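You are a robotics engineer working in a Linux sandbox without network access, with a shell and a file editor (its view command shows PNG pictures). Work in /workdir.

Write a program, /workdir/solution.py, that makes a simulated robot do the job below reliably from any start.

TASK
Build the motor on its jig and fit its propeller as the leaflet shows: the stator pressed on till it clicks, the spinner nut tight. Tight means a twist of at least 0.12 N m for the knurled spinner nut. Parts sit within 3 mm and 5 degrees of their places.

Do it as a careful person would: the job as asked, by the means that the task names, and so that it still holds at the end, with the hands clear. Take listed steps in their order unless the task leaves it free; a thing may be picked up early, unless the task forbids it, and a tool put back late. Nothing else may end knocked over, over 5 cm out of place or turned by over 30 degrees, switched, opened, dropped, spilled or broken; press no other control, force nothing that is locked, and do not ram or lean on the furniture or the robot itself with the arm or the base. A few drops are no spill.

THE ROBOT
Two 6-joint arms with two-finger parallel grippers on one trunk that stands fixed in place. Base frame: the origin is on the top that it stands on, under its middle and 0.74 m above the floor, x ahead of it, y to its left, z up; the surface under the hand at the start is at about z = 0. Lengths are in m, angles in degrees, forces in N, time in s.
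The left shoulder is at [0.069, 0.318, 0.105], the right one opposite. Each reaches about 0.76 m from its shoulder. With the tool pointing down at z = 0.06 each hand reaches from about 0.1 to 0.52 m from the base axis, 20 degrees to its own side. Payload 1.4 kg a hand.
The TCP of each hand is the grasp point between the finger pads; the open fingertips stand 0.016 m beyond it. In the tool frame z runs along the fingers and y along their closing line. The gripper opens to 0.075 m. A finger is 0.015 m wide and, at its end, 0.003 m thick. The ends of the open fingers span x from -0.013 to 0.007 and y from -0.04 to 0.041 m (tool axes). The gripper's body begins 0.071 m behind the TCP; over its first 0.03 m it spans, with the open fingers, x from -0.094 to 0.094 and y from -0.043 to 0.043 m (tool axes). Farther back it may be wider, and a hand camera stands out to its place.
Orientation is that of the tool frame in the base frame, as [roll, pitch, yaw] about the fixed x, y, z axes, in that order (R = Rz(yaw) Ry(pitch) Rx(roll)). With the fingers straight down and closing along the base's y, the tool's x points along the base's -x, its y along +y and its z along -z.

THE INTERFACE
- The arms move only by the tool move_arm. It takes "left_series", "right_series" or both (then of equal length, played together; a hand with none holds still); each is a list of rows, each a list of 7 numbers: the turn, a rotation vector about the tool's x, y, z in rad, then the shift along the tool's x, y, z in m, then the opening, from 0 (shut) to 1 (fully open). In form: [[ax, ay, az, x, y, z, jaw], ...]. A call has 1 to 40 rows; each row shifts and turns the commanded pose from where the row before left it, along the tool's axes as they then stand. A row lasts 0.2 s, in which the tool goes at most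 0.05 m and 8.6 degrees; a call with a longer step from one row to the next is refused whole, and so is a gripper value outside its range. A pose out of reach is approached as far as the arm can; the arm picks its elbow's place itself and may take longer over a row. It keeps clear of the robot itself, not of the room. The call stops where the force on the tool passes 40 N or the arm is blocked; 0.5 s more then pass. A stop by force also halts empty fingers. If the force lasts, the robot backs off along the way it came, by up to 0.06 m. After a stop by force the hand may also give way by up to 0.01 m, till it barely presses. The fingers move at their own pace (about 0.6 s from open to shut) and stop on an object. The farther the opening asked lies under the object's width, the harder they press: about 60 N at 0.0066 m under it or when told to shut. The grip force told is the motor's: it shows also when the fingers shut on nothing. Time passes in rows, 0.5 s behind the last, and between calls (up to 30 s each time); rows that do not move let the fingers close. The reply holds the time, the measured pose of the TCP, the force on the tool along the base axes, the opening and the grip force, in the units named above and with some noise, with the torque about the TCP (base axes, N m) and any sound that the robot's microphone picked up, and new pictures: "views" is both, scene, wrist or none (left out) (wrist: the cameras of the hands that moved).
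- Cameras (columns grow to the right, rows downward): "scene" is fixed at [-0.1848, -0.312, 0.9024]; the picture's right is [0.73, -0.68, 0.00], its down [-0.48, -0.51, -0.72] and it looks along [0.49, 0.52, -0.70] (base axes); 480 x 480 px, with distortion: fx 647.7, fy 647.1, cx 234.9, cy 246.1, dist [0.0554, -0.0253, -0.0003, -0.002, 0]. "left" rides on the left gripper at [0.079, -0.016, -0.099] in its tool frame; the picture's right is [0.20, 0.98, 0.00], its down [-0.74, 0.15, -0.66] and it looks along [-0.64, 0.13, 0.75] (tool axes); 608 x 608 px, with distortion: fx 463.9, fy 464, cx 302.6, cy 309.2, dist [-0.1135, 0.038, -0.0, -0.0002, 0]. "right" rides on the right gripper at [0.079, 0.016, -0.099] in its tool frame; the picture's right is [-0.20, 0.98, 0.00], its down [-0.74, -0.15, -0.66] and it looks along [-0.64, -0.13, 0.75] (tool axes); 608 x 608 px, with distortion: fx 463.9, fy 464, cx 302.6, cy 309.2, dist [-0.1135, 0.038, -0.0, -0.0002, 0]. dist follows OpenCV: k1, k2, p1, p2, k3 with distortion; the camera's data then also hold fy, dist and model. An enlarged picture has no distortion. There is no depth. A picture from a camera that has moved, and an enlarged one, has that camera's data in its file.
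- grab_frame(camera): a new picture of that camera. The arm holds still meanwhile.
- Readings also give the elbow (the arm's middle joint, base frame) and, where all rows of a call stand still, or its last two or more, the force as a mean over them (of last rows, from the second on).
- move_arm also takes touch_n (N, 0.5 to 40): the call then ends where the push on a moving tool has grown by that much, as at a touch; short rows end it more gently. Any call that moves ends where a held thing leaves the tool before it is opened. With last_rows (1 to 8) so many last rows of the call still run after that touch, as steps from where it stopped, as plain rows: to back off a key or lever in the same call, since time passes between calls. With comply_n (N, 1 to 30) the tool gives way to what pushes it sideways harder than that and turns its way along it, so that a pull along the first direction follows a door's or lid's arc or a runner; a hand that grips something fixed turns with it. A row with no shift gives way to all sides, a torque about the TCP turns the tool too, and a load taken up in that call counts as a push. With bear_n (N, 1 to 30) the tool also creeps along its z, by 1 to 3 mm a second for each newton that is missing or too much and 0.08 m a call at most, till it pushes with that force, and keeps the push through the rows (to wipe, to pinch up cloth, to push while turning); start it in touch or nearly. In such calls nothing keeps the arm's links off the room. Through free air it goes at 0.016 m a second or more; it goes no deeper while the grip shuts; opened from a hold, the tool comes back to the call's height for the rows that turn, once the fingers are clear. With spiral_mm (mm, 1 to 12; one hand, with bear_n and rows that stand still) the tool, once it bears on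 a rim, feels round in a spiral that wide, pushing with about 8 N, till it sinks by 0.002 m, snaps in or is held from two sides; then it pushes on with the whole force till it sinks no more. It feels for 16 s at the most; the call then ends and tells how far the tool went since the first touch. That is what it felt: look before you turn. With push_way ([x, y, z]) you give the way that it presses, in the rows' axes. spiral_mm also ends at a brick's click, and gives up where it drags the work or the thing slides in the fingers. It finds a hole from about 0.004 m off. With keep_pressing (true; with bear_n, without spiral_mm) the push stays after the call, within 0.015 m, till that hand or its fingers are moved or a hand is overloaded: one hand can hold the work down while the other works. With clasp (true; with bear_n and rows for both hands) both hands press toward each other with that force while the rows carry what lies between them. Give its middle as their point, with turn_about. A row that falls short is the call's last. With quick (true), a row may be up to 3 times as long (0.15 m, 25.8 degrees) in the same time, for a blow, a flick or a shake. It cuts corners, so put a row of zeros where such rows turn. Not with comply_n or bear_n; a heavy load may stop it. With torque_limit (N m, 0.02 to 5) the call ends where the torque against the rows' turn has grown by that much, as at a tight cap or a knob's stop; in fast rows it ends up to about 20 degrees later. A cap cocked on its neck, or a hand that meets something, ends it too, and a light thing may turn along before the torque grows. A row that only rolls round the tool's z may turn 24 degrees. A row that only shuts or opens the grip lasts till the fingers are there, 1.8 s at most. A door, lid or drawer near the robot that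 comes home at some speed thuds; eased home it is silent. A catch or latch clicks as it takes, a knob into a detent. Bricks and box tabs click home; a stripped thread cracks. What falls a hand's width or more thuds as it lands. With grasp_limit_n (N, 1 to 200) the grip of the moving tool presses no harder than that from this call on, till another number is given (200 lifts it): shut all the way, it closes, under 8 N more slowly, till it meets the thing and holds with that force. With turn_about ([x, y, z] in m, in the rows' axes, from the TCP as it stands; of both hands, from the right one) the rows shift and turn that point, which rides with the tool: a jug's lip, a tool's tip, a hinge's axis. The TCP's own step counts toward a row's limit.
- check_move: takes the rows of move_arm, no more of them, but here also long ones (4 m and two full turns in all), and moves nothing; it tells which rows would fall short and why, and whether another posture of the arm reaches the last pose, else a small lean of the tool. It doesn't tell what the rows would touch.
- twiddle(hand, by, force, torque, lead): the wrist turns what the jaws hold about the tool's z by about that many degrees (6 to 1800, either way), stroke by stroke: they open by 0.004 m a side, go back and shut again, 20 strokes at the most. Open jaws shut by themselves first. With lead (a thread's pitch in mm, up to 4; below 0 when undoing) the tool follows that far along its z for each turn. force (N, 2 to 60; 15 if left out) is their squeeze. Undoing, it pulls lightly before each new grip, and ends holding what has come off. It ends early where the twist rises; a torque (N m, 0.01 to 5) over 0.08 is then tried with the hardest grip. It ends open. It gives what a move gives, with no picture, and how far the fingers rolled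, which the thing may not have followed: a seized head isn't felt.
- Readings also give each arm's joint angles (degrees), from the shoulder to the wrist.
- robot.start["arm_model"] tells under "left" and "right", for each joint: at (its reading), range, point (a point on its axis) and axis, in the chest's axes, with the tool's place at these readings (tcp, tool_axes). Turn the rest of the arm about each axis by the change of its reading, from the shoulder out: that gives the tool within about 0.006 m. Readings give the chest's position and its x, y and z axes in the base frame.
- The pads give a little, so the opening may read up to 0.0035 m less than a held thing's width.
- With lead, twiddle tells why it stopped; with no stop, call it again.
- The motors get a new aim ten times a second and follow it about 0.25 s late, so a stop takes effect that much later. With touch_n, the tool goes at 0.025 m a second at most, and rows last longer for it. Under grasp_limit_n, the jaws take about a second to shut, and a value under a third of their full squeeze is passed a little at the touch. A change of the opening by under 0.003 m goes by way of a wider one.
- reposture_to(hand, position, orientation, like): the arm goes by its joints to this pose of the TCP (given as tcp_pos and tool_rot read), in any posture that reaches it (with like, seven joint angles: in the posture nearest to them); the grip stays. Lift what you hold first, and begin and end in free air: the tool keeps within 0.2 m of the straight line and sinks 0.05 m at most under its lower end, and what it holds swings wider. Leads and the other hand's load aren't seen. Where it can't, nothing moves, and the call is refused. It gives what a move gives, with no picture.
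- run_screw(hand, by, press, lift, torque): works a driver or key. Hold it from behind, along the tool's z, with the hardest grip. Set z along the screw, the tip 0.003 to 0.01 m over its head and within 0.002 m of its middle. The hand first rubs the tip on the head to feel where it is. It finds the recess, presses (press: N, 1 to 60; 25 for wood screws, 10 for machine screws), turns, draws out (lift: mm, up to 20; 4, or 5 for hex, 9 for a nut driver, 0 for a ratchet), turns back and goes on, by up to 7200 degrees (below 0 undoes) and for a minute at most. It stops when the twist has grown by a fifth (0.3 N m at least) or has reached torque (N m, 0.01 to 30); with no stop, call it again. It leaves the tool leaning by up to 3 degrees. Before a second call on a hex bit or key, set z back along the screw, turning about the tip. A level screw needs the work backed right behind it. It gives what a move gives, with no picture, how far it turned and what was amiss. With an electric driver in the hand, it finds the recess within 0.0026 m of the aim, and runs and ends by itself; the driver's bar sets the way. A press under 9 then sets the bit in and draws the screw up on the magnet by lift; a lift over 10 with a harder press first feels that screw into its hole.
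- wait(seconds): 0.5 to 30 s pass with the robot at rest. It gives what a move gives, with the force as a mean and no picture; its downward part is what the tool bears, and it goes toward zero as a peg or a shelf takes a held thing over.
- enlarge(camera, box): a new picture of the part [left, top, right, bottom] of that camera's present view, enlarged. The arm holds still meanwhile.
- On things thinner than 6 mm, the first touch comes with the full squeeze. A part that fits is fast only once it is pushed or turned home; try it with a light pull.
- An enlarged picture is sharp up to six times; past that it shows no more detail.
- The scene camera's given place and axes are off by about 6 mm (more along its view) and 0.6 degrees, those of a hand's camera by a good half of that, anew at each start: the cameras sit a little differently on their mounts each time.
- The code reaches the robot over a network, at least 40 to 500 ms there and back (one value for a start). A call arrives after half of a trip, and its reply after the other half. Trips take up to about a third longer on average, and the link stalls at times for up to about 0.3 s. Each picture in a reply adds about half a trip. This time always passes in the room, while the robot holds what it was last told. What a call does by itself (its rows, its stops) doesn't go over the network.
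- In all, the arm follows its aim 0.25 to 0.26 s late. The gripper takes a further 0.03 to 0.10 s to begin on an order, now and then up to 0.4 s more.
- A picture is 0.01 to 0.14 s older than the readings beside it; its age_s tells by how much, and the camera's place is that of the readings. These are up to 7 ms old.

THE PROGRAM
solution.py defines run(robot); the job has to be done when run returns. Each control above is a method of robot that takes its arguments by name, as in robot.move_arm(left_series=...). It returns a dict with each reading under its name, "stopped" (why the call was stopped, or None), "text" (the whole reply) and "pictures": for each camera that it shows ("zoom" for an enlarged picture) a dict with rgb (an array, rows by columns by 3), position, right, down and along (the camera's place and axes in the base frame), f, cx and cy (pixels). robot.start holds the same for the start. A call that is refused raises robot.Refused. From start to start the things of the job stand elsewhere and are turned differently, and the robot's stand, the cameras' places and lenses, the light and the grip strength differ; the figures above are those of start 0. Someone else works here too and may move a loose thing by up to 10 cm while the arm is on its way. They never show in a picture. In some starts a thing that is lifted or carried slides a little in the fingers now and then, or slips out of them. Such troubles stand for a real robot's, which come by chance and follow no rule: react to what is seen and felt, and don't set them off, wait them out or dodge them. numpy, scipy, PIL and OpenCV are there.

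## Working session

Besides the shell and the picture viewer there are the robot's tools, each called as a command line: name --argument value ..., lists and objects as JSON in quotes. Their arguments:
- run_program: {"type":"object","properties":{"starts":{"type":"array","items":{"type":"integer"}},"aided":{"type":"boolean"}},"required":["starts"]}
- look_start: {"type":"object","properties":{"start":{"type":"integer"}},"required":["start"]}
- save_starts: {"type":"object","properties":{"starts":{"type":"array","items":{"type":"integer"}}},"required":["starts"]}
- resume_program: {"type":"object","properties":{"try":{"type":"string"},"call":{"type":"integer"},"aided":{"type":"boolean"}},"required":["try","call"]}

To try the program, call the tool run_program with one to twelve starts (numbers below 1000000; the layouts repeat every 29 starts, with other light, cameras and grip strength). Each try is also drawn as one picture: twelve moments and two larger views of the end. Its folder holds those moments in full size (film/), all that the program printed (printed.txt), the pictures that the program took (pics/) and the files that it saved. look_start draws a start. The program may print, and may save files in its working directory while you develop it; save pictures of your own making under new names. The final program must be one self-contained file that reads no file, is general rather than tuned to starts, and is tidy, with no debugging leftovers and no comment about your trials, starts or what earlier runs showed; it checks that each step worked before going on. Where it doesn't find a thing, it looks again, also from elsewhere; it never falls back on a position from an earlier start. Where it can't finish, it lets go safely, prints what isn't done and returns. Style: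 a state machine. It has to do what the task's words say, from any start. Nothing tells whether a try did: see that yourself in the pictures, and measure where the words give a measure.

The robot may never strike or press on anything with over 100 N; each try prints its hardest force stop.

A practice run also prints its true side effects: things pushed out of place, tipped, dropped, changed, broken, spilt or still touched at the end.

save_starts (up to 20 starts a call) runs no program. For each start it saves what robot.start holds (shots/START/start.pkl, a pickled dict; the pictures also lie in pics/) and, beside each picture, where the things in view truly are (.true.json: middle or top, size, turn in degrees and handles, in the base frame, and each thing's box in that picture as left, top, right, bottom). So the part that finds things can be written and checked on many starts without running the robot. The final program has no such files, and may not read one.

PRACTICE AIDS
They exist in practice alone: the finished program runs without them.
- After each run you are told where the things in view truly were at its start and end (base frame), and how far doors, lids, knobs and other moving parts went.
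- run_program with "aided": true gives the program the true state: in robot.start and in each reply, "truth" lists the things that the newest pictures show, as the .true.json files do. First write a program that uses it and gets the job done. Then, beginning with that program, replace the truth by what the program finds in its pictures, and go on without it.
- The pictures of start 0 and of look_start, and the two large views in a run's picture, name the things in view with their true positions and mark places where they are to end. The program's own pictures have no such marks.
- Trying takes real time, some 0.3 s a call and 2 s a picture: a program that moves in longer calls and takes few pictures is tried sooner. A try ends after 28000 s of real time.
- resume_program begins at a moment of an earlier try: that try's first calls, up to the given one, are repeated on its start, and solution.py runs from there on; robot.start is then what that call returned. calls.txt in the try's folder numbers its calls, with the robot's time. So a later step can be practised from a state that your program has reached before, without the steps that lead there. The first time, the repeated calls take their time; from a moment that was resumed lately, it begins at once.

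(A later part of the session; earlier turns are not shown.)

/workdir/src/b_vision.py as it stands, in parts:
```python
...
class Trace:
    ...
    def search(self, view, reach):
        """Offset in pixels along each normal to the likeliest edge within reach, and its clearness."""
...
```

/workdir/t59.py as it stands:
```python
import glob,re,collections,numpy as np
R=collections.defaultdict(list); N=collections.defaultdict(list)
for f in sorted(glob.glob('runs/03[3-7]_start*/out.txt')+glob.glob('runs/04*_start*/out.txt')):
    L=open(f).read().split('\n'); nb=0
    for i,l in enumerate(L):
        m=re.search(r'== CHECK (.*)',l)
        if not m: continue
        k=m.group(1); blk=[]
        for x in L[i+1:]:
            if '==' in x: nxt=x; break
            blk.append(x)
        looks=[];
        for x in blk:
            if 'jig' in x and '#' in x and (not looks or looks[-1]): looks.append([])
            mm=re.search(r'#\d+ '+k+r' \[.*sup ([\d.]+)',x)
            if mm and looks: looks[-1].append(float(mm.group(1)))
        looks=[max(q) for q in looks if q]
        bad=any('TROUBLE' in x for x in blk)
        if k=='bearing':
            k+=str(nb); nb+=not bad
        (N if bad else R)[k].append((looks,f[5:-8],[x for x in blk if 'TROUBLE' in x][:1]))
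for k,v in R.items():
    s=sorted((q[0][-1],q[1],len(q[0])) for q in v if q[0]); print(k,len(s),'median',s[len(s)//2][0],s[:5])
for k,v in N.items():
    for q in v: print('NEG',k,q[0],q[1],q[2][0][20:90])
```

```bash
cd /workdir; for s in 77 78 80 81 82 83 84; do echo "--- $s"; awk '/NEGATIVE propeller/{p=1} p&&/blades|#[0-9]+ propeller|NEGRESULT/{print} /== FIND/{p=0}' runs/041_start$s/out.txt | cut -c1-140 | head -16; done
```

```text
--- 77
 578.9    blades [275.8 249.   68.5] [-0.1 -0.7] 128.6
 578.9    #202 propeller [275.8 248.5  69.8] tilt [0.7 0.5] yaw 128.6 sup 0.62 moved [-2.9 -0.  -1.5]
 578.9    #203 propeller [276.6 248.4  77.5] tilt [-0.1 -0.2] yaw 128.6 sup 0.31 moved [-2.1 -0.1  1.2]
 578.9    #204 propeller [276.5 249.4  82.5] tilt [-0.1 -0.3] yaw 128.6 sup 0.31 moved [-2.2  0.9  1.2]
 578.9    #205 propeller [277.  248.   87.4] tilt [-0.6 -0.4] yaw 128.6 sup 0.28 moved [-1.7 -0.5  1.1]
 578.9    #206 propeller [277.2 246.9  90.6] tilt [0.1 0.6] yaw 128.6 sup 0.29 moved [-1.5 -1.6 -0.7]
 578.9 NEGRESULT propeller True
 585.5    blades [277.3 246.9  68.7] [-0.1 -0.2] 10.3
 585.5    #209 propeller [277.2 246.6  70.6] tilt [0.  0.9] yaw 10.3 sup 0.59 moved [-1.4 -2.7 -0.9]
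 585.5    #210 propeller [278.6 247.6  75.4] tilt [1.6 0.1] yaw 10.3 sup 0.39 moved [ 0.  -1.6 -1.1]
 585.5    #211 propeller [277.2 248.1  82.3] tilt [-0.8 -0.2] yaw 10.3 sup 0.31 moved [-1.4 -1.1  0.8]
 585.5    #212 propeller [281.  249.2  85.9] tilt [0.  0.3] yaw 10.3 sup 0.29 moved [ 2.4 -0.1 -0.6]
 585.5    #213 propeller [280.4 247.4  92.9] tilt [-0.6  0.2] yaw 10.3 sup 0.3 moved [ 1.7 -1.9  1.4]
 585.5 NEGRESULT propeller True
--- 78
 505.2    blades [311.4 251.   71.7] [ 0.1 -0.7] -44.0
 505.2    #195 propeller [311.8 250.4  72.3] tilt [0.2 0.3] yaw -44.0 sup 0.59 moved [-3.6 -0.2  0.7]
 505.2    #196 propeller [313.5 249.9  76.6] tilt [ 0.5 -2. ] yaw -44.0 sup 0.31 moved [-2.  -0.7  0. ]
 505.2    #197 propeller [313.9 251.7  80.8] tilt [ 0.4 -1.3] yaw -44.0 sup 0.27 moved [-1.5  1.1 -0.7]
 505.2    #198 propeller [314.2 249.9  87. ] tilt [ 0.4 -0.1] yaw -44.0 sup 0.25 moved [-1.2 -0.6  0.4]
 505.2    #199 propeller [315.3 249.2  91.9] tilt [-0.1  0. ] yaw -44.0 sup 0.19 moved [-0.2 -1.3  0.3]
 505.2 NEGRESULT propeller True
 510.8    blades [313.5 247.9  73.3] [-0.2 -0.5] -11.9
 510.8    #202 propeller [314.7 249.8  69.2] tilt [ 1.7 -0.9] yaw -11.9 sup 0.62 moved [-0.8 -2.3 -1.9]
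 510.8    #203 propeller [315.5 249.1  77.8] tilt [ 0.3 -0.5] yaw -11.9 sup 0.36 moved [-0.  -2.9  1.7]
 510.8    #204 propeller [314.8 251.5  80.1] tilt [-0.1 -0.1] yaw -11.9 sup 0.29 moved [-0.7 -0.5 -1. ]
 510.8    #205 propeller [315.1 249.5  86.3] tilt [-0.1  0.2] yaw -11.9 sup 0.27 moved [-0.4 -2.5  0.2]
 510.8    #206 propeller [315.4 249.9  90.4] tilt [ 0.6 -0.5] yaw -11.9 sup 0.23 moved [-0.1 -2.1 -0.7]
 510.8 NEGRESULT propeller True
--- 80
 484.9    blades [271.9 250.6  71.3] [0.2 0. ] 87.2
 484.9    #196 propeller [272.8 250.5  70.6] tilt [-0.  -0.8] yaw 87.2 sup 0.64 moved [-3.  0. -1.]
 484.9    #197 propeller [277.3 251.4  75.9] tilt [ 1.5 -0.3] yaw 87.2 sup 0.31 moved [ 1.4  1.  -0.8]
 484.9    #198 propeller [275.5 250.6  80. ] tilt [1.2 0.5] yaw 87.2 sup 0.32 moved [-0.3  0.2 -1.6]
 484.9    #199 propeller [273.1 251.3  87.7] tilt [-0.1  0.6] yaw 87.2 sup 0.29 moved [-2.8  0.8  1. ]
 484.9    #200 propeller [276.2 252.7  90.3] tilt [-0.1  0.5] yaw 87.2 sup 0.24 moved [ 0.3  2.2 -1.3]
 484.9 NEGRESULT propeller True
 491.3    blades [275.8 248.9  73.2] [0.4 0. ] -13.6
 491.3    #203 propeller [276.5 250.8  69.9] tilt [ 0.7 -1.8] yaw -13.6 sup 0.61 moved [-0.2 -2.6 -1. ]
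 491.3    #204 propeller [277.3 250.6  77.1] tilt [ 0.4 -0.9] yaw -13.6 sup 0.37 moved [ 0.5 -2.8  1.1]
 491.3    #205 propeller [276.6 250.9  82.6] tilt [-0.1 -0.2] yaw -13.6 sup 0.33 moved [-0.2 -2.5  1.7]
 491.3    #206 propeller [276.9 251.1  85.7] tilt [-0.5 -0.7] yaw -13.6 sup 0.29 moved [ 0.1 -2.3 -0.2]
 491.3    #207 propeller [278.4 252.3  90.2] tilt [-0.3 -0.2] yaw -13.6 sup 0.22 moved [ 1.6 -1.1 -0.7]
 491.3 NEGRESULT propeller True
--- 81
 484.1    blades [320.3 298.1  67.7] [ 0.4 -0.6] -37.0
 484.1    #203 propeller [319.8 297.6  71.3] tilt [-0.2 -0.1] yaw -37.0 sup 0.61 moved [-3.2 -0.6 -0.1]
 484.1    #204 propeller [320.6 297.4  78.4] tilt [0.5 0.2] yaw -37.0 sup 0.35 moved [-2.4 -0.7  2.1]
 484.1    #205 propeller [322.4 298.2  80.6] tilt [0.  0.7] yaw -37.0 sup 0.31 moved [-0.6  0.1 -0.7]
 484.1    #206 propeller [322.9 295.9  85.4] tilt [0.5 0.2] yaw -37.0 sup 0.27 moved [-0.1 -2.2 -1. ]
 484.1    #207 propeller [321.3 298.1  90.4] tilt [-0.3 -0. ] yaw -37.0 sup 0.24 moved [-1.7 -0.  -1. ]
 484.1 NEGRESULT propeller True
 489.7    blades [324.8 304.5  69.4] [-0.3 -0.1] 18.4
 489.7    #210 propeller [322.1 296.8  70.6] tilt [ 0.6 -0.1] yaw 18.4 sup 0.6 moved [-0.8 -2.6 -1.1]
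 489.7    #211 propeller [322.9 297.   78.1] tilt [0.6 0.7] yaw 18.4 sup 0.37 moved [ 0.  -2.5  1.4]
 489.7    #212 propeller [320.9 299.1  82.4] tilt [0.  0.7] yaw 18.4 sup 0.31 moved [-2.  -0.3  0.8]
 489.7    #213 propeller [321.  298.   86.2] tilt [-0.5 -0. ] yaw 18.4 sup 0.29 moved [-1.9 -1.5 -0.4]
 489.7    #214 propeller [321.1 301.5  90.5] tilt [-0.7 -0.3] yaw 18.4 sup 0.23 moved [-1.8  2.  -1.2]
 489.7 NEGRESULT propeller True
--- 82
 571.3 NEGRESULT propeller False
 576.6    blades [326.7  42.8  73.4] [-1.   0.2] 1.2
 576.6    #214 propeller [330.9  45.3  71.9] tilt [0.2 0.8] yaw 1.2 sup 0.41 moved [ 0.3 -0.3  0.9]
 576.6    #215 propeller [329.2  44.1  77. ] tilt [-1.3  1.5] yaw 1.2 sup 0.39 moved [-1.3 -1.5  1.1]
 576.6    #216 propeller [328.9  46.   81.8] tilt [ 0.  -0.4] yaw 1.2 sup 0.3 moved [-1.6  0.4  0.8]
 576.6    #217 propeller [331.5  43.2  86.6] tilt [-0.6  0.2] yaw 1.2 sup 0.24 moved [ 0.9 -2.5  0.7]
 576.6    #218 propeller [333.2  45.   90.2] tilt [0.8 0.8] yaw 1.2 sup 0.25 moved [ 2.6 -0.7 -0.8]
 576.6 NEGRESULT propeller False
--- 83
 509.1    blades [320.  251.2  71.3] [0.  0.2] -45.4
 509.1    #191 propeller [325.  250.7  72.1] tilt [1.1 0.2] yaw -45.4 sup 0.32 moved [-0.2 -0.3  0.6]
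 509.1    #192 propeller [321.5 250.4  78.8] tilt [ 0.9 -0.8] yaw -45.4 sup 0.3 moved [-3.7 -0.6  2.3]
 509.1    #193 propeller [324.  250.6  81.9] tilt [-0.5  0.7] yaw -45.4 sup 0.28 moved [-1.2 -0.4  0.4]
 509.1    #194 propeller [323.4 250.8  85.8] tilt [ 0.1 -0.9] yaw -45.4 sup 0.25 moved [-1.8 -0.2 -0.7]
 509.1    #195 propeller [325.  250.6  92.3] tilt [-0.4 -0.5] yaw -45.4 sup 0.2 moved [-0.2 -0.4  0.8]
 509.1 NEGRESULT propeller False
 516.3    blades [323.  246.6  74. ] [-0.4 -0.1] -13.2
 516.3    #198 propeller [323.7 248.   71.9] tilt [-0.2 -1. ] yaw -13.2 sup 0.66 moved [-0.6 -3.1  0.1]
 516.3    #199 propeller [324.5 248.9  77.2] tilt [0.1 1.3] yaw -13.2 sup 0.37 moved [ 0.1 -2.1  0.3]
 516.3    #200 propeller [324.2 249.8  82.5] tilt [ 0.9 -0.4] yaw -13.2 sup 0.34 moved [-0.2 -1.2  0.7]
 516.3    #201 propeller [323.4 248.3  87.6] tilt [0.  0.2] yaw -13.2 sup 0.28 moved [-1.  -2.8  0.7]
 516.3    #202 propeller [323.3 248.5  91.9] tilt [0.4 0.8] yaw -13.2 sup 0.26 moved [-1.1 -2.6  0.1]
 516.3 NEGRESULT propeller True
--- 84
 412.8 NEGRESULT propeller False
 417.6    blades [325.8 143.2  73.7] [-0.9 -0.1] -11.2
 417.6    #191 propeller [327.  144.5  71. ] tilt [-1.3 -0.2] yaw -11.2 sup 0.64 moved [-1.6 -2.6 -0.2]
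 417.6    #192 propeller [328.1 145.6  75.9] tilt [-1.3 -0.5] yaw -11.2 sup 0.38 moved [-0.5 -1.5 -0.3]
 417.6    #193 propeller [327.1 145.8  83.1] tilt [0.3 0.9] yaw -11.2 sup 0.37 moved [-1.5 -1.3  1.9]
 417.6    #194 propeller [326.6 147.6  86.5] tilt [-0.3  0.1] yaw -11.2 sup 0.32 moved [-1.9  0.5  0.3]
 417.6    #195 propeller [326.  147.3  92.4] tilt [-0.9  1.4] yaw -11.2 sup 0.32 moved [-2.5  0.1  1.2]
 417.6 NEGRESULT propeller True
```

```bash
cd /workdir; for s in 77 78 79 80 81 82 83 84; do echo "--- $s"; awk '/NEGATIVE brass/{p=1} p&&/#[0-9]+ brass|NEGRESULT/{print} /== FIND/{p=0}' runs/041_start$s/out.txt | cut -c1-140 | head -12; done; python3 t59.py | cut -c1-200
```

```text
--- 77
 298.2    #74 brass spacer [284.  249.   50.7] tilt [-42.6   1.7] yaw 89.4 sup 0.37 moved [5.3 0.5 1.7]
 298.2    #75 brass spacer [277.6 248.5  56.9] tilt [0.4 1.5] yaw 89.3 sup 0.53 moved [-1.1  0.   3. ]
 298.2    #76 brass spacer [275.8 248.6  60.3] tilt [-0.4 -0.2] yaw 89.3 sup 0.62 moved [-2.9  0.1  1.3]
 298.2    #77 brass spacer [280.9 248.3  64.1] tilt [-42.7   2.7] yaw 89.4 sup 0.33 moved [ 2.1 -0.2  0.2]
 298.2 NEGRESULT brass spacer True
 303.8    #79 brass spacer [280.7 254.   51.2] tilt [-20.4 -35.9] yaw 98.9 sup 0.38 moved [1.8 4.5 1.7]
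 303.8    #80 brass spacer [278.3 248.3  57.9] tilt [0.8 0.9] yaw 89.4 sup 0.54 moved [-0.7 -1.2  3.4]
 303.8    #81 brass spacer [277.7 247.5  59.8] tilt [0.4 0.3] yaw 89.4 sup 0.59 moved [-1.3 -2.1  0.3]
 303.8    #82 brass spacer [278.1 248.   65.5] tilt [-0.   0.9] yaw 89.4 sup 0.32 moved [-0.9 -1.6  1. ]
 303.8 NEGRESULT brass spacer True
--- 78
 286.7    #80 brass spacer [320.  251.8  49.6] tilt [-40.   -0.5] yaw -1.1 sup 0.31 moved [5.2 0.6 0.8]
 286.7    #81 brass spacer [315.  251.3  54.3] tilt [1.2 2. ] yaw -0.3 sup 0.39 moved [0.2 0.  0.6]
 286.7    #82 brass spacer [315.3 251.7  60.4] tilt [-42.8  -3.6] yaw -5.9 sup 0.41 moved [0.5 0.4 1.7]
 286.7    #83 brass spacer [313.9 251.3  64.3] tilt [-17.1  -7.6] yaw -1.2 sup 0.25 moved [-0.9  0.   0.6]
 286.7 NEGRESULT brass spacer False
 291.6    #85 brass spacer [313.5 257.5  50.3] tilt [  4.2 -40.6] yaw -0.2 sup 0.36 moved [-0.7  5.4  0.9]
 291.6    #86 brass spacer [315.4 255.2  56.2] tilt [-18.9 -38.9] yaw -9.8 sup 0.4 moved [1.2 3.  1.9]
 291.6    #87 brass spacer [315.6 252.8  58.1] tilt [-24.6 -17.4] yaw -5.8 sup 0.37 moved [ 1.4  0.5 -1.3]
 291.6    #88 brass spacer [314.2 251.5  64.3] tilt [-18.1  -7.1] yaw -1.2 sup 0.23 moved [-0.  -0.8 -0.1]
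 291.6 NEGRESULT brass spacer False
--- 79
 238.1    #74 brass spacer [332.3 -47.4  48.5] tilt [14.2 27.4] yaw -2.6 sup 0.39 moved [-1.5  0.5 -0.4]
 238.1    #75 brass spacer [335.5 -44.9  54.1] tilt [-11.8 -31.9] yaw -3.9 sup 0.34 moved [1.7 3.  0.2]
 238.1    #76 brass spacer [331.6 -50.1  58.9] tilt [12.7  7.1] yaw 1.0 sup 0.25 moved [-2.2 -2.1 -0. ]
 238.1    #77 brass spacer [332.3 -49.1  63.8] tilt [-0.  -0.4] yaw 1.7 sup 0.2 moved [-1.6 -1.1 -0.1]
 238.1 NEGRESULT brass spacer False
 243.1    #79 brass spacer [332.2 -47.6  49.6] tilt [  1.9 -26.4] yaw 1.5 sup 0.29 moved [-1.7 -0.   0.1]
 243.1    #80 brass spacer [334.2 -47.4  55.2] tilt [ 1.1 -1.2] yaw 1.7 sup 0.28 moved [0.3 0.2 0.8]
 243.1    #81 brass spacer [334.4 -49.8  59.2] tilt [0.6 0.2] yaw 1.7 sup 0.27 moved [ 0.4 -2.2 -0.2]
 243.1    #82 brass spacer [334.3 -47.9  63.9] tilt [ -2.4 -18.7] yaw 1.6 sup 0.19 moved [ 0.2 -0.3 -0.5]
 243.1 NEGRESULT brass spacer False
--- 80
 208.6    #67 brass spacer [281.  252.4  50.3] tilt [-39.3  -6.2] yaw -6.5 sup 0.44 moved [5.  1.6 1.2]
 208.6    #68 brass spacer [279.4 251.4  55.2] tilt [-40.2  -8. ] yaw -9.3 sup 0.5 moved [3.4 0.7 1.1]
 208.6    #69 brass spacer [273.8 250.7  58.9] tilt [1.9 0.5] yaw 1.1 sup 0.56 moved [-2.2 -0.  -0.2]
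 208.6    #70 brass spacer [278.3 250.7  63.9] tilt [-43.2   0.1] yaw 1.8 sup 0.3 moved [ 2.3 -0.  -0.2]
 208.6 NEGRESULT brass spacer False
 213.5    #72 brass spacer [276.7 258.1  50. ] tilt [ -2.4 -42. ] yaw 0.7 sup 0.37 moved [0.6 5.5 1. ]
 213.5    #73 brass spacer [277.3 256.7  54.4] tilt [ -5.  -35.2] yaw 0.6 sup 0.47 moved [1.2 4.1 0.4]
 213.5    #74 brass spacer [274.8 250.2  60. ] tilt [-0.2  0.1] yaw 1.3 sup 0.48 moved [-1.3 -2.4  1. ]
 213.5    #75 brass spacer [275.9 251.6  64.4] tilt [-16.3  -8.4] yaw 0.2 sup 0.28 moved [-0.2 -1.   0.4]
 213.5 NEGRESULT brass spacer False
--- 81
 213.4    #74 brass spacer [326.6 300.6  50.4] tilt [-33.7 -18.6] yaw -6.8 sup 0.4 moved [3.2 2.6 1.3]
 213.4    #75 brass spacer [328.4 297.6  52.7] tilt [-33.  10.] yaw 1.5 sup 0.51 moved [ 5.  -0.4 -1.4]
 213.4    #76 brass spacer [320.7 297.6  60.1] tilt [ 0.  -0.2] yaw 0.5 sup 0.66 moved [-2.6 -0.4  0.9]
 213.4    #77 brass spacer [321.4 297.7  65.7] tilt [-0.1 -0.1] yaw 0.5 sup 0.36 moved [-2.  -0.3  1.6]
 213.4 NEGRESULT brass spacer True
 218.3    #79 brass spacer [323.5 304.2  50.9] tilt [  1.4 -38.8] yaw 0.5 sup 0.41 moved [-0.2  4.5  1.4]
 218.3    #80 brass spacer [323.3 298.4  57.8] tilt [-0.5  1. ] yaw 0.7 sup 0.58 moved [-0.5 -1.3  3.3]
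 218.3    #81 brass spacer [322.8 297.4  59.7] tilt [0.6 1.1] yaw 0.7 sup 0.66 moved [-0.9 -2.2  0.2]
 218.3    #82 brass spacer [322.9 297.5  66.5] tilt [-0.2  0.4] yaw 0.7 sup 0.36 moved [-0.9 -2.   2. ]
 218.3 NEGRESULT brass spacer True
--- 82
 324.8    #85 brass spacer [331.7  45.8  48.5] tilt [-0.3  0.2] yaw 87.5 sup 0.29 moved [ 0.9  1.5 -0.4]
 324.8    #86 brass spacer [333.5  41.4  54. ] tilt [-19.7  26.9] yaw 80.4 sup 0.29 moved [ 2.7 -2.9  0.1]
 324.8    #87 brass spacer [328.4  46.1  59.5] tilt [ 0.2 -0.7] yaw 87.5 sup 0.39 moved [-2.5  1.8  0.7]
 324.8    #88 brass spacer [330.6  43.9  63.7] tilt [-18.1  20.5] yaw 82.1 sup 0.27 moved [-0.2 -0.4 -0.2]
 324.8 NEGRESULT brass spacer False
 330.0    #90 brass spacer [336.   48.8  50.2] tilt [-42.2 -26.5] yaw 102.7 sup 0.4 moved [5.4 2.8 1.7]
 330.0    #91 brass spacer [334.   48.2  54.5] tilt [-38.8 -24. ] yaw 98.9 sup 0.38 moved [3.3 2.2 1. ]
 330.0    #92 brass spacer [328.8  44.7  58.4] tilt [0.5 1. ] yaw 87.7 sup 0.39 moved [-1.8 -1.3 -0.1]
 330.0    #93 brass spacer [330.   45.4  63.6] tilt [-17.2  -0.3] yaw 87.9 sup 0.23 moved [-0.6 -0.6  0.1]
 330.0 NEGRESULT brass spacer False
--- 83
 209.9    #63 brass spacer [329.  252.1  49.7] tilt [-39.2  -3. ] yaw -4.9 sup 0.42 moved [4.9 1.  1. ]
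 209.9    #64 brass spacer [326.9 251.9  55.8] tilt [-40.7  -8. ] yaw -11.9 sup 0.49 moved [2.8 0.7 2.1]
 209.9    #65 brass spacer [321.2 251.2  59.9] tilt [-0.  -0.7] yaw -0.7 sup 0.58 moved [-2.9  0.1  1.3]
 209.9    #66 brass spacer [326.4 251.1  63.6] tilt [-43.2   0.1] yaw -1.0 sup 0.32 moved [ 2.3 -0.  -0.1]
 209.9 NEGRESULT brass spacer True
 215.2    #68 brass spacer [324.8 256.1  50.2] tilt [ -5.4 -37. ] yaw -0.3 sup 0.43 moved [0.7 4.3 1.1]
 215.2    #69 brass spacer [323.9 251.2  56.1] tilt [-0.4  1.7] yaw -0.7 sup 0.47 moved [-0.2 -0.6  2. ]
 215.2    #70 brass spacer [322.8 249.5  59.9] tilt [ 0.2 -0.3] yaw -0.7 sup 0.54 moved [-1.3 -2.3  0.8]
 215.2    #71 brass spacer [325.3 253.8  63.7] tilt [-21.6 -37.1] yaw -9.6 sup 0.31 moved [ 1.2  2.  -0.4]
 215.2 NEGRESULT brass spacer False
--- 84
 171.0    #64 brass spacer [330.8 143.5  48.9] tilt [-26.6  15.4] yaw 3.6 sup 0.43 moved [ 3.3 -2.2 -0. ]
 171.0    #65 brass spacer [331.3 145.3  54.7] tilt [-42.9   2.6] yaw 3.1 sup 0.51 moved [ 3.8 -0.4  0.8]
 171.0    #66 brass spacer [324.7 146.5  60.4] tilt [-0.3 -0.4] yaw -0.7 sup 0.55 moved [-2.9  0.9  1.6]
 171.0    #67 brass spacer [327.2 146.1  64.3] tilt [-23.3   4.4] yaw 1.7 sup 0.37 moved [-0.3  0.4  0.4]
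 171.0 NEGRESULT brass spacer False
 176.2    #69 brass spacer [331.6 150.9  49.2] tilt [-23.6 -39.2] yaw -11.2 sup 0.49 moved [3.5 5.  0.5]
 176.2    #70 brass spacer [329.2 149.9  54.1] tilt [ -4.4 -34.1] yaw -0.8 sup 0.53 moved [1.1 4.  0.4]
 176.2    #71 brass spacer [327.  143.6  59.2] tilt [0.2 0.6] yaw -0.6 sup 0.5 moved [-1.1 -2.3  0.5]
 176.2    #72 brass spacer [327.7 144.9  64.3] tilt [-12.2 -11.6] yaw -2.5 sup 0.31 moved [-0.4 -1.   0.6]
 176.2 NEGRESULT brass spacer False
motor foot 46 median 0.8 [(0.74, '041_start82', 1), (0.75, '033_start71', 1), (0.75, '033_start87', 1), (0.75, '034_start65', 1), (0.75, '035_start25', 1)]
bearing0 46 median 0.83 [(0.68, '041_start78', 1), (0.75, '033_start71', 1), (0.75, '033_start74', 1), (0.77, '034_start59', 1), (0.77, '034_start64', 1)]
brass spacer 46 median 0.89 [(0.77, '035_start25', 1), (0.79, '040_start49', 1), (0.8, '034_start64', 1), (0.81, '041_start82', 1), (0.82, '033_start74', 1)]
bearing1 45 median 0.93 [(0.88, '033_start87', 1), (0.88, '041_start78', 1), (0.89, '034_start64', 1), (0.89, '041_start77', 1), (0.89, '041_start80', 1)]
stator 45 median 0.81 [(0.75, '037_start57', 1), (0.75, '037_start75', 1), (0.76, '033_start71', 1), (0.77, '034_start59', 1), (0.78, '033_start47', 1)]
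rotor bell 44 median 0.85 [(0.8, '033_start71', 1), (0.8, '033_start87', 1), (0.8, '037_start56', 1), (0.81, '034_start59', 1), (0.81, '041_start82', 3)]
propeller 44 median 0.77 [(0.66, '034_start64', 1), (0.69, '034_start59', 1), (0.69, '035_start25', 1), (0.69, '041_start78', 1), (0.69, '041_start83', 1)]
red washer 43 median 0.94 [(0.4, '040_start102', 2), (0.88, '033_start71', 1), (0.9, '041_start78', 1), (0.91, '037_start56', 1), (0.92, '033_start87', 1)]
spinner nut 41 median 0.86 [(0.81, '037_start53', 1), (0.82, '033_start48', 1), (0.83, '035_start69', 1), (0.84, '033_start71', 1), (0.84, '034_start61', 1)]
NEG motor foot [0.17, 0.16] 037_start53 ECK the motor foot is not to be seen on the motor 
```

```bash
cd /workdir; cat src/b_vision.py
```

```text
# ---------------------------------------------------------------- pictures

CHANNELS = np.float32([[0.0, 0.0, 0.0], [1 / 3, 1 / 3, 1 / 3], [1.0, -1.0, 0.0], [0.5, 0.5, -1.0]])
ANY, LIGHT, WARM, YELLOW = 0, 1, 2, 3
BOTH, NEAR, FAR = 0, 1, -1
BINS = 16

# Ranges of redness, blueness and brightness, as logarithms and compared with the bench's mat.
PAINTS = dict(
    mat=((-0.09, 0.09), (-0.05, 0.05), (-0.8, 0.55)),
    cream=((0.17, 0.42), (-0.16, 0.0), (-0.45, 0.9)),
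    backdrop=((-0.09, 0.42), (-0.16, 0.05), (-0.6, 0.9)),
    steel=((0.11, 0.34), (-0.01, 0.12), (-1.0, 0.7)),
    black=((0.11, 0.38), (-0.04, 0.13), (-2.2, -0.4)),
    teal=((-1.2, -0.14), (-0.06, 0.14), (-1.6, 0.1)),
    seal=((0.38, 1.2), (-0.1, 0.08), (-1.3, 0.2)),
    red=((0.9, 2.6), (-0.3, 0.12), (-1.7, 0.1)),
    brass=((0.15, 0.58), (-1.2, -0.16), (-1.2, 0.4)),
    copper=((0.45, 1.3), (-0.9, -0.12), (-1.4, 0.2)))


class View:
    """A picture with its lens, placed by frame in whatever frame the caller works in."""

    def __init__(self, picture, frame=None):
        self.rgb = np.asarray(picture['rgb'])
        self.size = self.rgb.shape[0]
        self.focal = np.array([picture['f'], picture.get('fy', picture['f'])], float)
        self.centre = np.array([picture['cx'], picture['cy']], float) - 0.5
        self.dist = np.asarray(picture.get('dist', np.zeros(5)), float)
        if frame is None:
            axes = np.stack([picture['right'], picture['down'], picture['along']], axis=1)
            frame = pose(picture['position'], Rotation.from_matrix(axes).as_matrix())
        self.frame = frame
        self.smooth = cv2.GaussianBlur(self.rgb.astype(np.float32), (0, 0), 0.9)
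        self.maps, self.paints = {}, {}

    @property
    def eye(self):
        return self.frame[:3, 3]

    def project(self, points):
        local = (points - self.eye) @ self.frame[:3, :3]
        flat = np.clip(local[..., :2] / np.maximum(local[..., 2:], 1e-3), -3, 3)
        if self.dist.any():
            k1, k2, p1, p2 = self.dist[:4]
            x, y = flat[..., :1], flat[..., 1:]
            r2 = np.minimum(x * x + y * y, 1.2)
            flat = flat * (1 + r2 * (k1 + k2 * r2) + 2 * p1 * y + 2 * p2 * x) + r2 * np.array([p2, p1])
        return flat * self.focal + self.centre

    def rays(self, pixels):
        flat = (np.asarray(pixels, float) - self.centre) / self.focal
        flat = cv2.undistortPoints(flat.reshape(-1, 1, 2), np.eye(3), self.dist).reshape(flat.shape)
        return np.concatenate([flat, np.ones(flat.shape[:-1] + (1,))], -1) @ self.frame[:3, :3].T

    def on_plane(self, pixels, height):
        rays = self.rays(pixels)
        return self.eye + rays * ((height - self.eye[2]) / np.minimum(rays[..., 2:], -1e-3))

    def scale(self, point):
        """Pixels per metre at that point."""
        return self.focal[0] / max((point - self.eye) @ self.frame[:3, 2], 0.02)

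    def shows(self, pixels, margin=2):
        return np.all((pixels >= margin) & (pixels <= self.size - 1 - margin), axis=-1)

    def colours(self, pixels):
        grid = np.float32(pixels).reshape(-1, pixels.shape[-2], 2)
        out = cv2.remap(self.smooth, grid, None, cv2.INTER_LINEAR, borderMode=cv2.BORDER_REPLICATE)
        return out.reshape(pixels.shape[:-1] + (3,))

    def paint(self, name):
        """Which pixels have that paint."""
        if not self.paints:
            level = np.log(self.smooth + 8)
            tones = np.dstack([level[..., 0] - level[..., 1], level[..., 2] - level[..., 1], level.mean(2)])
            sample = tones[::4, ::4].reshape(-1, 3)
            sample = sample[(sample[:, 0] < -0.13) & (sample[:, 2] > 3.8)]
            mat = np.median(sample, axis=0) if len(sample) > 500 else np.full(3, 9.0)
            for paint, ranges in PAINTS.items():
                self.paints[paint] = cv2.inRange(tones, *(mat + np.transpose(ranges))) > 0
        return self.paints[name]

    def in_plain_sight(self, screens, border=8):
        """Which pixels look past the screens, with a border of so many pixels."""
        ticks = np.arange(self.size // 4) * 4 + 1.5
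        far = self.eye + self.rays(np.dstack(np.meshgrid(ticks, ticks)).reshape(-1, 2))
        hidden = np.uint8(hidden_by(screens, far, self.eye)).reshape(len(ticks), -1)
        hidden = cv2.dilate(hidden, np.ones((2 * (border // 4) + 1,) * 2, np.uint8))
        return cv2.resize(hidden, (self.size, self.size), interpolation=cv2.INTER_NEAREST) == 0

    def sample(self, mask, pixels):
        cells = np.clip(np.rint(pixels).astype(int), 0, self.size - 1)
        return mask[cells[..., 1], cells[..., 0]] & self.shows(pixels)

    def edge_maps(self, shrink):
        """For each channel and direction, how clearly an edge runs through each pixel."""
        if shrink not in self.maps:
            size = self.size // shrink
            small = cv2.resize(self.smooth[:size * shrink, :size * shrink], (size, size), interpolation=cv2.INTER_AREA)
            level = cv2.blur(small.mean(2), (5, 5)) + 25
            gx, gy = (cv2.Sobel(small, cv2.CV_32F, *way, scale=0.25) / level[..., None] for way in ((1, 0), (0, 1)))
            maps = np.zeros((len(CHANNELS), BINS, size, size), np.uint8)
            for k in range(BINS // 2):
                c, s = np.cos(2 * np.pi * k / BINS), np.sin(2 * np.pi * k / BINS)
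                across, along = np.float32(c) * gx + np.float32(s) * gy, np.float32(c) * gy - np.float32(s) * gx
                for channel in range(len(CHANNELS)):
                    step, slant = response(across, channel), np.abs(response(along, channel))
                    for index, signed in ((k, step), (k + BINS // 2, step if channel == ANY else -step)):
                        clear = np.maximum(signed - 1.5 * slant, 0)
                        maps[channel, index] = 255 * clear / (clear + 0.05)
            self.maps[shrink] = maps
        return self.maps[shrink]


def response(change, channel):
    if channel == ANY:
        return np.sqrt(np.einsum('...i,...i->...', change, change) / 2)
    return change @ CHANNELS[channel]


# ---------------------------------------------------------------- shapes

class Barrel:
    """An upright solid or hollow cylinder that hides what lies behind it."""

    def __init__(self, outer, bottom, top, inner=0.0, at=(0.0, 0.0)):
        self.outer, self.bottom, self.top, self.inner = outer * MM, bottom * MM, top * MM, inner * MM
        self.at = np.array([*at, 0.0]) * MM

    def hides(self, points, eye):
        start, way = points - self.at, eye - points
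        rise = np.where(np.abs(way[:, 2]) < 1e-9, 1e-9, way[:, 2])
        cuts = np.sort([(self.bottom - start[:, 2]) / rise, (self.top - start[:, 2]) / rise], axis=0)
        first, last = np.maximum(cuts[0], 0), np.minimum(cuts[1], 1)
        start, way = start[:, :2], way[:, :2]
        nearest = np.clip(-(start * way).sum(1) / ((way * way).sum(1) + 1e-12), first, last)
        radii = [np.linalg.norm(start + way * t[:, None], axis=1) for t in (nearest, first, last)]
        return (last > first) & (radii[0] < self.outer) & (np.maximum(radii[1], radii[2]) > self.inner)

    def gap(self, points):
        """About how far each point is from it; below zero inside."""
        aside = np.hypot(points[..., 0] - self.at[0], points[..., 1] - self.at[1]) - self.outer
        return np.maximum(aside, points[..., 2] - self.top)


class Hull:
    """A convex solid that hides what lies behind it."""

    def __init__(self, corners):
        self.planes = np.unique(np.round(ConvexHull(np.asarray(corners, float) * MM).equations, 7), axis=0)

    def hides(self, points, eye):
        height = points @ self.planes[:, :3].T + self.planes[:, 3]
        rate = (eye - points) @ self.planes[:, :3].T
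        cut = -height / np.where(np.abs(rate) < 1e-12, 1e-12, rate)
        return np.where(rate < 0, cut, 0).max(1).clip(0) < np.where(rate >= 0, cut, 1).min(1).clip(None, 1)

    def gap(self, points):
        return (points @ self.planes[:, :3].T + self.planes[:, 3]).max(-1)


class Raised:
    """The solids of a shape, raised by some millimetres."""

    def __init__(self, shape, lift):
        self.shape, self.lift = shape, UP * lift * MM

    def hides(self, points, eye):
        return self.shape.hides(points - self.lift, eye - self.lift)


def block(xs, ys, zs):
    return Hull([(x, y, z) for x in xs for y in ys for z in zs])


def ring(radius, height, count, phase=0):
    angle = phase * DEG + np.arange(count) * 2 * np.pi / count
    return np.stack([radius * np.cos(angle), radius * np.sin(angle), height + 0 * angle], axis=1)


class Shape:
    """The edges, solids and coloured faces of a thing. It is built in millimetres.

    An edge's channel names what is stronger on its inner side; below zero, on its outer side.
    An edge marked NEAR or FAR counts only where its outer side faces toward or away from the eye.
    """

    def __init__(self, pitch, symmetry=0.0):
        self.pitch, self.symmetry = pitch, symmetry
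        self.edges, self.flanks, self.solids, self.faces = [], [], [], []

    def edge(self, points, tangents, outward, channel, weight, side=BOTH):
        rows = np.broadcast_arrays(points * MM, tangents, outward, np.array([[channel, weight, side]]))
        self.edges.append(np.concatenate(rows, axis=1))
        return self

    def circle(self, radius, height, channel=ANY, at=(0.0, 0.0), arc=(0, 360), weight=1.0, side=BOTH):
        span = (arc[1] - arc[0]) * DEG
        count = int(max(radius * span / self.pitch, 2 * span))
        angle = arc[0] * DEG + span * (np.arange(count) + 0.5) / count
        outward = np.stack([np.cos(angle), np.sin(angle), 0 * angle], axis=1)
        return self.edge(outward * radius + (*at, height), np.cross(UP, outward), outward, channel, weight, side)

    def line(self, start, end, channel=ANY, outward=None, weight=1.0, side=BOTH):
        start, end = np.array(start, float), np.array(end, float)
        count = int(max(np.linalg.norm(end - start) / self.pitch, 2))
        points = start + (end - start) * ((np.arange(count) + 0.5) / count)[:, None]
        tangent = unit(end - start)
        outward = np.cross(tangent, UP) if outward is None else outward
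        return self.edge(points, tangent, outward, channel, weight, side)

    def outline(self, corners, height, channel=ANY, weight=1.0, side=BOTH):
        for start, end in zip(corners, [*corners[1:], corners[0]]):
            self.line((*start, height), (*end, height), channel, weight=weight, side=side)
        return self

    def flank(self, low, high, channel=ANY, at=(0.0, 0.0), weight=1.0):
        """The two sides of a cone or cylinder between two (radius, height) pairs."""
        self.flanks.append((np.array([low, high]) * MM, np.array([*at, 0.0]) * MM, channel, weight))
        return self

    def solid(self, *solids):
        self.solids += solids
        return self

    def band(self, paint, share, radius, height):
        """At least that share of a circle about its axis has the paint."""
        self.faces.append((paint, share, ring(radius, height, 10) * MM, False))
        return self

    def patches(self, paint, share, points):
        """At least that share of the points, which turn with the thing, have the paint."""
        self.faces.append((paint, share, np.array(points) * MM, True))
        return self

    def include(self, other, lift):
        """Take over the edges and solids of another shape, raised by lift."""
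        self.edges += [rows + np.eye(12)[2] * lift * MM for rows in other.edges]
        self.flanks += [(ends + (0, lift * MM), *rest) for ends, *rest in other.flanks]
        return self.solid(Raised(other, lift))

    @cached_property
    def radius(self):
        return max(np.hypot(rows[:, 0], rows[:, 1]).max() for rows in self.edges)

    @cached_property
    def turns(self):
        """Turns about its axis that make it look different."""
        step = min(4 * MM / self.radius, 6 * DEG)
        return np.linspace(0, self.symmetry * DEG, max(int(self.symmetry * DEG / step), 1), endpoint=False)

    def hides(self, points, eye):
        hidden = np.zeros(len(points), bool)
        for solid in self.solids:
            hidden |= solid.hides(points, eye)
        return hidden

    def edges_from(self, eye):
        """Rows of point, tangent, outward way, channel and weight, with the flanks as seen from eye."""
        rows = list(self.edges)
        for ((r0, z0), (r1, z1)), at, channel, weight in self.flanks:
            offset = eye - at
            apart = (r0 + (r1 - r0) * (offset[2] - z0) / (z1 - z0)) / max(np.hypot(offset[0], offset[1]), 1e-6)
            if abs(apart) < 0.95:
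                count = int(max((z1 - z0) / MM / self.pitch, 2))
                along = ((np.arange(count) + 0.5) / count)[:, None]
                for angle in np.arctan2(offset[1], offset[0]) + np.arccos(apart) * np.array([-1, 1]):
                    outward = np.array([np.cos(angle), np.sin(angle), 0.0])
                    start, end = at + outward * r0 + UP * z0, at + outward * r1 + UP * z1
                    parts = start + (end - start) * along, unit(end - start), outward, np.array([channel, weight, BOTH])
                    rows.append(np.concatenate(np.broadcast_arrays(*parts), axis=1))
        rows = np.concatenate(rows)
        return rows[rows[:, 11] * (unit(eye - rows[:, :3]) * rows[:, 6:9]).sum(1) >= 0]


def hidden_by(screens, points, eye):
    """Which points are out of sight behind the (shape, frame) pairs."""
    hidden = np.zeros(len(points), bool)
    for shape, frame in screens:
        back = inverse(frame)
        hidden |= shape.hides(carry(back, points), carry(back, eye))
    return hidden


class Trace:
    """The edge points of a shape that a view should show, and how they lie in the picture."""

    def __init__(self, view, shape, frame, screens=(), margin=3):
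        rows = shape.edges_from(carry(inverse(frame), view.eye))
        points = carry(frame, rows[:, :3])
        pixels = view.project(points)
        lifted = points + 0.4 * MM * unit(view.eye - points)
        facing = ~hidden_by([(shape, frame)], lifted, view.eye)
        keep = facing & view.shows(pixels, margin) & ~hidden_by(screens, lifted, view.eye)
        self.share = rows[keep, 10].sum() / max(rows[facing, 10].sum(), 1e-6)
        rows, self.points, self.pixels = rows[keep], points[keep], pixels[keep]
        self.local, self.channel, self.weight = rows[:, :3], rows[:, 9].astype(int), rows[:, 10]
        self.along = unit(view.project(self.points + 1e-5 * rows[:, 3:6] @ frame[:3, :3].T) - self.pixels)
        outward = view.project(self.points + 1e-5 * rows[:, 6:9] @ frame[:3, :3].T) - self.pixels
        normal = self.along[:, ::-1] * (1, -1)
        flip = ((normal * outward).sum(1) > 0) == (self.channel >= 0)
        self.normal = np.where(flip[:, None], -normal, normal)
        self.channel = np.abs(self.channel)

    def search(self, view, reach):
        """Offset in pixels along each normal to the likeliest edge within reach, and its clearness."""
        stride = max(1.0, reach / 10)
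        steps = np.arange(-np.ceil(reach / stride) - 2, np.ceil(reach / stride) + 3) * stride
        line = self.pixels[:, None] + self.normal[:, None] * steps[None, :, None]
        profile = sum(view.colours(line + side * self.along[:, None]) for side in (-1.5, 0, 1.5)) / 3
        change = (profile[:, 2:] - profile[:, :-2]) / (profile.mean((1, 2)) + 25)[:, None, None]
        strength = np.zeros(change.shape[:2])
        for channel in np.unique(self.channel):
            strength[self.channel == channel] = response(change[self.channel == channel], channel)
        before, middle, after = strength[:, :-2], strength[:, 1:-1], strength[:, 2:]
        peak = (middle >= before) & (middle > after) & (middle > 0.012)
        offsets = steps[2:-2] + stride * 0.5 * (after - before) / np.maximum(2 * middle - before - after, 1e-6)
        clear = np.where(peak, middle / (np.abs(middle) + 0.05), 0)
        best = (clear * np.exp(-0.5 * (np.clip(offsets / reach, -9, 9) / 0.7) ** 2)).argmax(1)
        rows = np.arange(len(best))
        return np.where(peak[rows, best], offsets[rows, best], 0), clear[rows, best]


def scan(view, shape, frames, offsets, screens=(), grain=1.0 * MM, count=1):
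    """Try each frame at each offset against the picture's edges; gives the best few that lie apart."""
    shrink = int(np.clip(round(grain * view.scale(frames[0][:3, 3])), 1, 16))
    maps, table = view.edge_maps(shrink), np.zeros((len(frames), len(offsets)))
    for row, frame in zip(table, frames):
        trace = Trace(view, shape, frame, screens, margin=-20)
        if len(trace.points) < 12:
            continue
        pick = np.unique(np.linspace(0, len(trace.points) - 1, 140).astype(int))
        way = np.round(np.arctan2(trace.normal[pick, 1], trace.normal[pick, 0]) * BINS / (2 * np.pi)).astype(int) % BINS
        pixels = view.project(np.float32(trace.points[pick][None] + offsets[:, None]))
        cells = np.clip(((pixels + 0.5) / shrink).astype(int), 0, maps.shape[-1] - 1)
        found = maps[trace.channel[pick], way, cells[..., 1], cells[..., 0]] * view.shows(pixels)
        row[:] = found @ trace.weight[pick] / (255 * trace.weight[pick].sum())
    best, spots = [], view.project(frames[0][:3, 3] + offsets)
    for _ in range(count):
        row, column = np.unravel_index(table.argmax(), table.shape)
        best.append(shifted(frames[row], offsets[column]))
        table[row, np.linalg.norm(spots - spots[column], axis=1) < 1.6 * shrink] = 0
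    return best


def lattice(reach, step, heights=(0.0,)):
    ticks = np.arange(-np.ceil(reach / step), np.ceil(reach / step) + 1) * step
    return np.array([(x, y, z) for x in ticks for y in ticks for z in heights if np.hypot(x, y) <= reach + step])


def nudged(frame, step):
    return pose(frame[:3, 3] + step[:3], spin(step[3:]) @ frame[:3, :3])


def fit(views, shape, frame, slack, screens=(), reach=1.5 * MM, prior=None):
    """Move frame till the shape's edges lie on the pictures' edges.

    slack is how far it is expected to differ from prior: three shifts and three turns.
    Gives the frame, how well its visible edges were found (0 to 1), and the share that is visible.
    """
    prior = frame if prior is None else prior
    stiffness = 1 / np.asarray(slack, float) ** 2
    support = share = 0.0
    for shrink in (1.0, 1.0, 0.7, 0.5, 0.35, 0.25, 0.2):
        rows = []
        for view in views:
            trace = Trace(view, shape, frame, screens)
            if len(trace.points) >= 8:
                span = max(reach * shrink * view.scale(frame[:3, 3]), 2.5)
                offsets, clear = trace.search(view, span)
                rows.append((view, trace, trace.pixels + trace.normal * offsets[:, None], clear, span))
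        if not rows:
            return frame, 0.0, 0.0
        for _ in range(3):
            drift = np.concatenate([frame[:3, 3] - prior[:3, 3], spin_vector(frame[:3, :3] @ prior[:3, :3].T)])
            normal, pull, found = np.diag(stiffness), -stiffness * drift, []
            for view, trace, targets, clear, span in rows:
                points = carry(frame, trace.local)
                pixels = view.project(points)
                miss = ((targets - pixels) * trace.normal).sum(1)
                slope = ((view.project(points + 1e-5 * np.eye(3)[:, None]) - pixels) * trace.normal).sum(2).T / 1e-5
                slope = np.concatenate([slope, np.cross(points - frame[:3, 3], slope)], axis=1)
                weight = trace.weight * clear / (1 + (miss / (0.3 * span)) ** 2) ** 2
                weight = weight * min(1.0, 60 / len(miss)) / (0.25 * span) ** 2
                normal, pull = normal + (slope.T * weight) @ slope, pull + (slope.T * weight) @ miss
                close = np.exp(-0.5 * (miss / max(0.15 * MM * view.scale(frame[:3, 3]), 0.8)) ** 2)
                found.append(np.average(close * np.minimum(2 * clear, 1), weights=trace.weight))
            frame = nudged(frame, np.linalg.solve(normal, pull))
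        support, share = float(np.mean(found)), max(row[1].share for row in rows)
    return frame, support, share


def clearest(fits):
    return max(fits, key=lambda found: found[1])


def locate(view, shape, guesses, spread, slack, screens=()):
    """Search for the shape within spread of the guessed frames, then fit it."""
    origin = guesses[0][:3, 3]
    grain = float(np.clip(shape.radius / 25, spread / 16, max(spread / 16, 1.5 * MM)))
    rung = grain * np.linalg.norm(view.eye - origin) / shape.radius
    line, offsets = unit(view.eye - origin), lattice(spread, grain)
    if line[2] < 0.45:
        offsets = offsets @ turn_between(UP, line).T
    depths = np.outer(np.arange(-round(slack[2] / rung), round(slack[2] / rung) + 1) * rung, line)
    count = 3 if len(depths) == 1 else 2 if len(depths) == 3 else 1
    starts = [start for depth in depths for start in scan(view, shape, guesses, offsets + depth, screens, grain, count)]
    return clearest(fit([view], shape, start, slack, screens, 1.5 * grain) for start in starts)


def locate_leaning(view, shape, guess, pivot, lean, spread, slack, screens=()):
    """Search for a shape that leans that far to any side, about a pivot that high on its axis."""
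    middle = carry(guess, (0, 0, pivot))
    flat = upright(*middle - UP * pivot, heading(guess))
    guesses = [swung(flat, middle, level_way(way * DEG) * lean) for way in range(0, 360, 30)]
    return locate(view, shape, guesses, spread, (*slack[:3], 0.2, 0.2, slack[5]), screens)


def locate_lying(view, shape, guess, pivot, lean, spread, screens=()):
    """Search for a round shape that has fallen over by that much and lies on the bench."""
    middle = view.on_plane(view.project(carry(guess, (0, 0, pivot))), shape.radius)
    guesses = [swung(pose(middle - UP * pivot), middle, level_way(way * DEG) * lean) for way in range(0, 360, 15)]
    slack = (0.006, 0.006, 0.003, 0.1, 0.1, 0.2)
    return fit([view], shape, locate(view, shape, guesses, spread, slack, screens)[0], slack, screens)


def spot(view, shape, level, plain, farthest, count=3):
    """Frames on that level where the plain part of the picture has the shape's paints, the likeliest first."""
    paint, _, points, _ = shape.faces[0]
    stride, top = 2 if shape.radius < 0.03 else 3, UP * points[0, 2]
    busy = cv2.blur(np.float32(view.paint(paint) & plain), (31, 31)) > 0.015
    if not busy[::stride, ::stride].any():
        return []
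    origins = view.on_plane(np.argwhere(busy[::stride, ::stride])[:, ::-1] * stride, level + top[2]) - top
    origins = origins[np.linalg.norm(origins - view.eye, axis=1) < farthest]
    yaws, scores, turned_yet = np.zeros(len(origins)), np.zeros(len(origins)), False
    for paint, least, points, turning in shape.faces:
        if turning and not turned_yet:
            yaws, turned_yet = np.tile(shape.turns, len(origins)), True
            origins, scores = np.repeat(origins, len(shape.turns), axis=0), np.repeat(scores, len(shape.turns))
        flat = np.exp(1j * yaws)[:, None] * (points[:, 0] + 1j * points[:, 1])
        pixels = view.project(origins[:, None] + np.dstack([flat.real, flat.imag, 0 * flat.real + points[:, 2]]))
        share = view.sample(view.paint(paint) & plain, pixels).sum(1) / np.maximum(view.sample(plain, pixels).sum(1), 0.7 * len(points))
        origins, yaws, scores = (values[share >= least] for values in (origins, yaws, scores + share))
    found = []
    while len(origins) and len(found) < count:
        apart = np.linalg.norm(origins - origins[scores.argmax()], axis=1)
        best = (apart < 0.004) & (scores > scores.max() - 0.05)
        found.append(upright(*origins[best].mean(0), yaws[scores.argmax()]))
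        origins, yaws, scores = (values[apart > min(shape.radius, 0.03) + 0.005] for values in (origins, yaws, scores))
    return found
```

```bash
cd /workdir; cat > t61.py <<'EOF'
import glob,re,collections,numpy as np
R=collections.defaultdict(list)
for f in sorted(glob.glob('runs/03[3-7]_start*/out.txt')+glob.glob('runs/04*_start*/out.txt')):
    L=open(f).read().split('\n')
    for i,l in enumerate(L):
        m=re.search(r'== CHECK (.*)',l)
        if not m: continue
        k=m.group(1); fits=[]; bad=False
        for x in L[i+1:]:
            if '==' in x or 'NEGATIVE' in x: break
            bad|='TROUBLE' in x
            mm=re.search(r'#\d+ '+k+r' \[.*sup ([\d.]+) moved \[(.*)\]',x)
            if mm: d=list(map(float,mm.group(2).split())); fits.append((float(mm.group(1)),round(np.hypot(d[0],d[1]),1),d[2]))
        if fits and not bad: R[k].append((max(fits)[1],max(fits)[0],f[5:-8]))
for k,v in R.items(): v.sort(); print(k,len(v),'median',v[len(v)//2][0],[(float(a),b,c) for a,b,c in v[-4:]])
EOF
python3 t61.py; grep -n "TROUBLE" runs/041_start{77,78,80,84}/out.txt | cut -c1-200
```

```text
motor foot 46 median 0.4 [(0.8, 0.75, '035_start25'), (0.8, 0.8, '034_start59'), (0.9, 0.81, '041_start79'), (0.9, 0.82, '034_start64')]
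bearing 91 median 0.7 [(1.4, 0.93, '041_start82'), (1.5, 0.88, '037_start50'), (1.6, 0.68, '041_start78'), (1.8, 0.94, '037_start57')]
brass spacer 46 median 0.6 [(1.0, 0.84, '035_start20'), (1.0, 0.86, '040_start99'), (1.0, 0.94, '035_start24'), (1.4, 0.81, '041_start82')]
stator 45 median 0.2 [(0.4, 0.81, '034_start68'), (0.4, 0.83, '040_start85'), (0.4, 0.84, '033_start63'), (0.8, 0.81, '034_start65')]
rotor bell 44 median 0.6 [(1.1, 0.82, '040_start72'), (1.1, 0.86, '041_start79'), (1.1, 0.87, '033_start48'), (1.5, 0.85, '040_start102')]
propeller 44 median 0.7 [(1.1, 0.72, '041_start80'), (1.3, 0.69, '034_start59'), (1.6, 0.76, '041_start77'), (2.6, 0.84, '037_start50')]
red washer 43 median 0.4 [(0.9, 0.94, '035_start20'), (0.9, 0.94, '041_start84'), (0.9, 0.95, '041_start77'), (1.1, 0.95, '035_start26')]
spinner nut 41 median 0.4 [(0.7, 0.86, '034_start59'), (0.7, 0.86, '040_start101'), (0.8, 0.84, '034_start61'), (1.0, 0.85, '041_start82')]
runs/041_start77/out.txt:340: 499.8 !! TROUBLE GRASP the rotor bell is not to be seen where it should be 
runs/041_start78/out.txt:506: 667.3 !! TROUBLE GRASP the fingers did not close on the spinner nut 
runs/041_start78/out.txt:524: 720.8 !! TROUBLE GRASP the fingers did not close on the spinner nut 
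runs/041_start80/out.txt:502: 629.3 !! TROUBLE GRASP the left arm has come too near to the robot itself 
runs/041_start80/out.txt:506: 632.4 !! TROUBLE RECOVER the left arm has come too near to the robot itself 
runs/041_start80/out.txt:510: 635.1 !! TROUBLE RECOVER the left arm has come too near to the robot itself 
runs/041_start80/out.txt:514: 637.9 !! TROUBLE RECOVER the left arm has come too near to the robot itself 
runs/041_start84/out.txt:605: 887.3 !! TROUBLE TIGHTEN the fingers have slipped off the bell 
```

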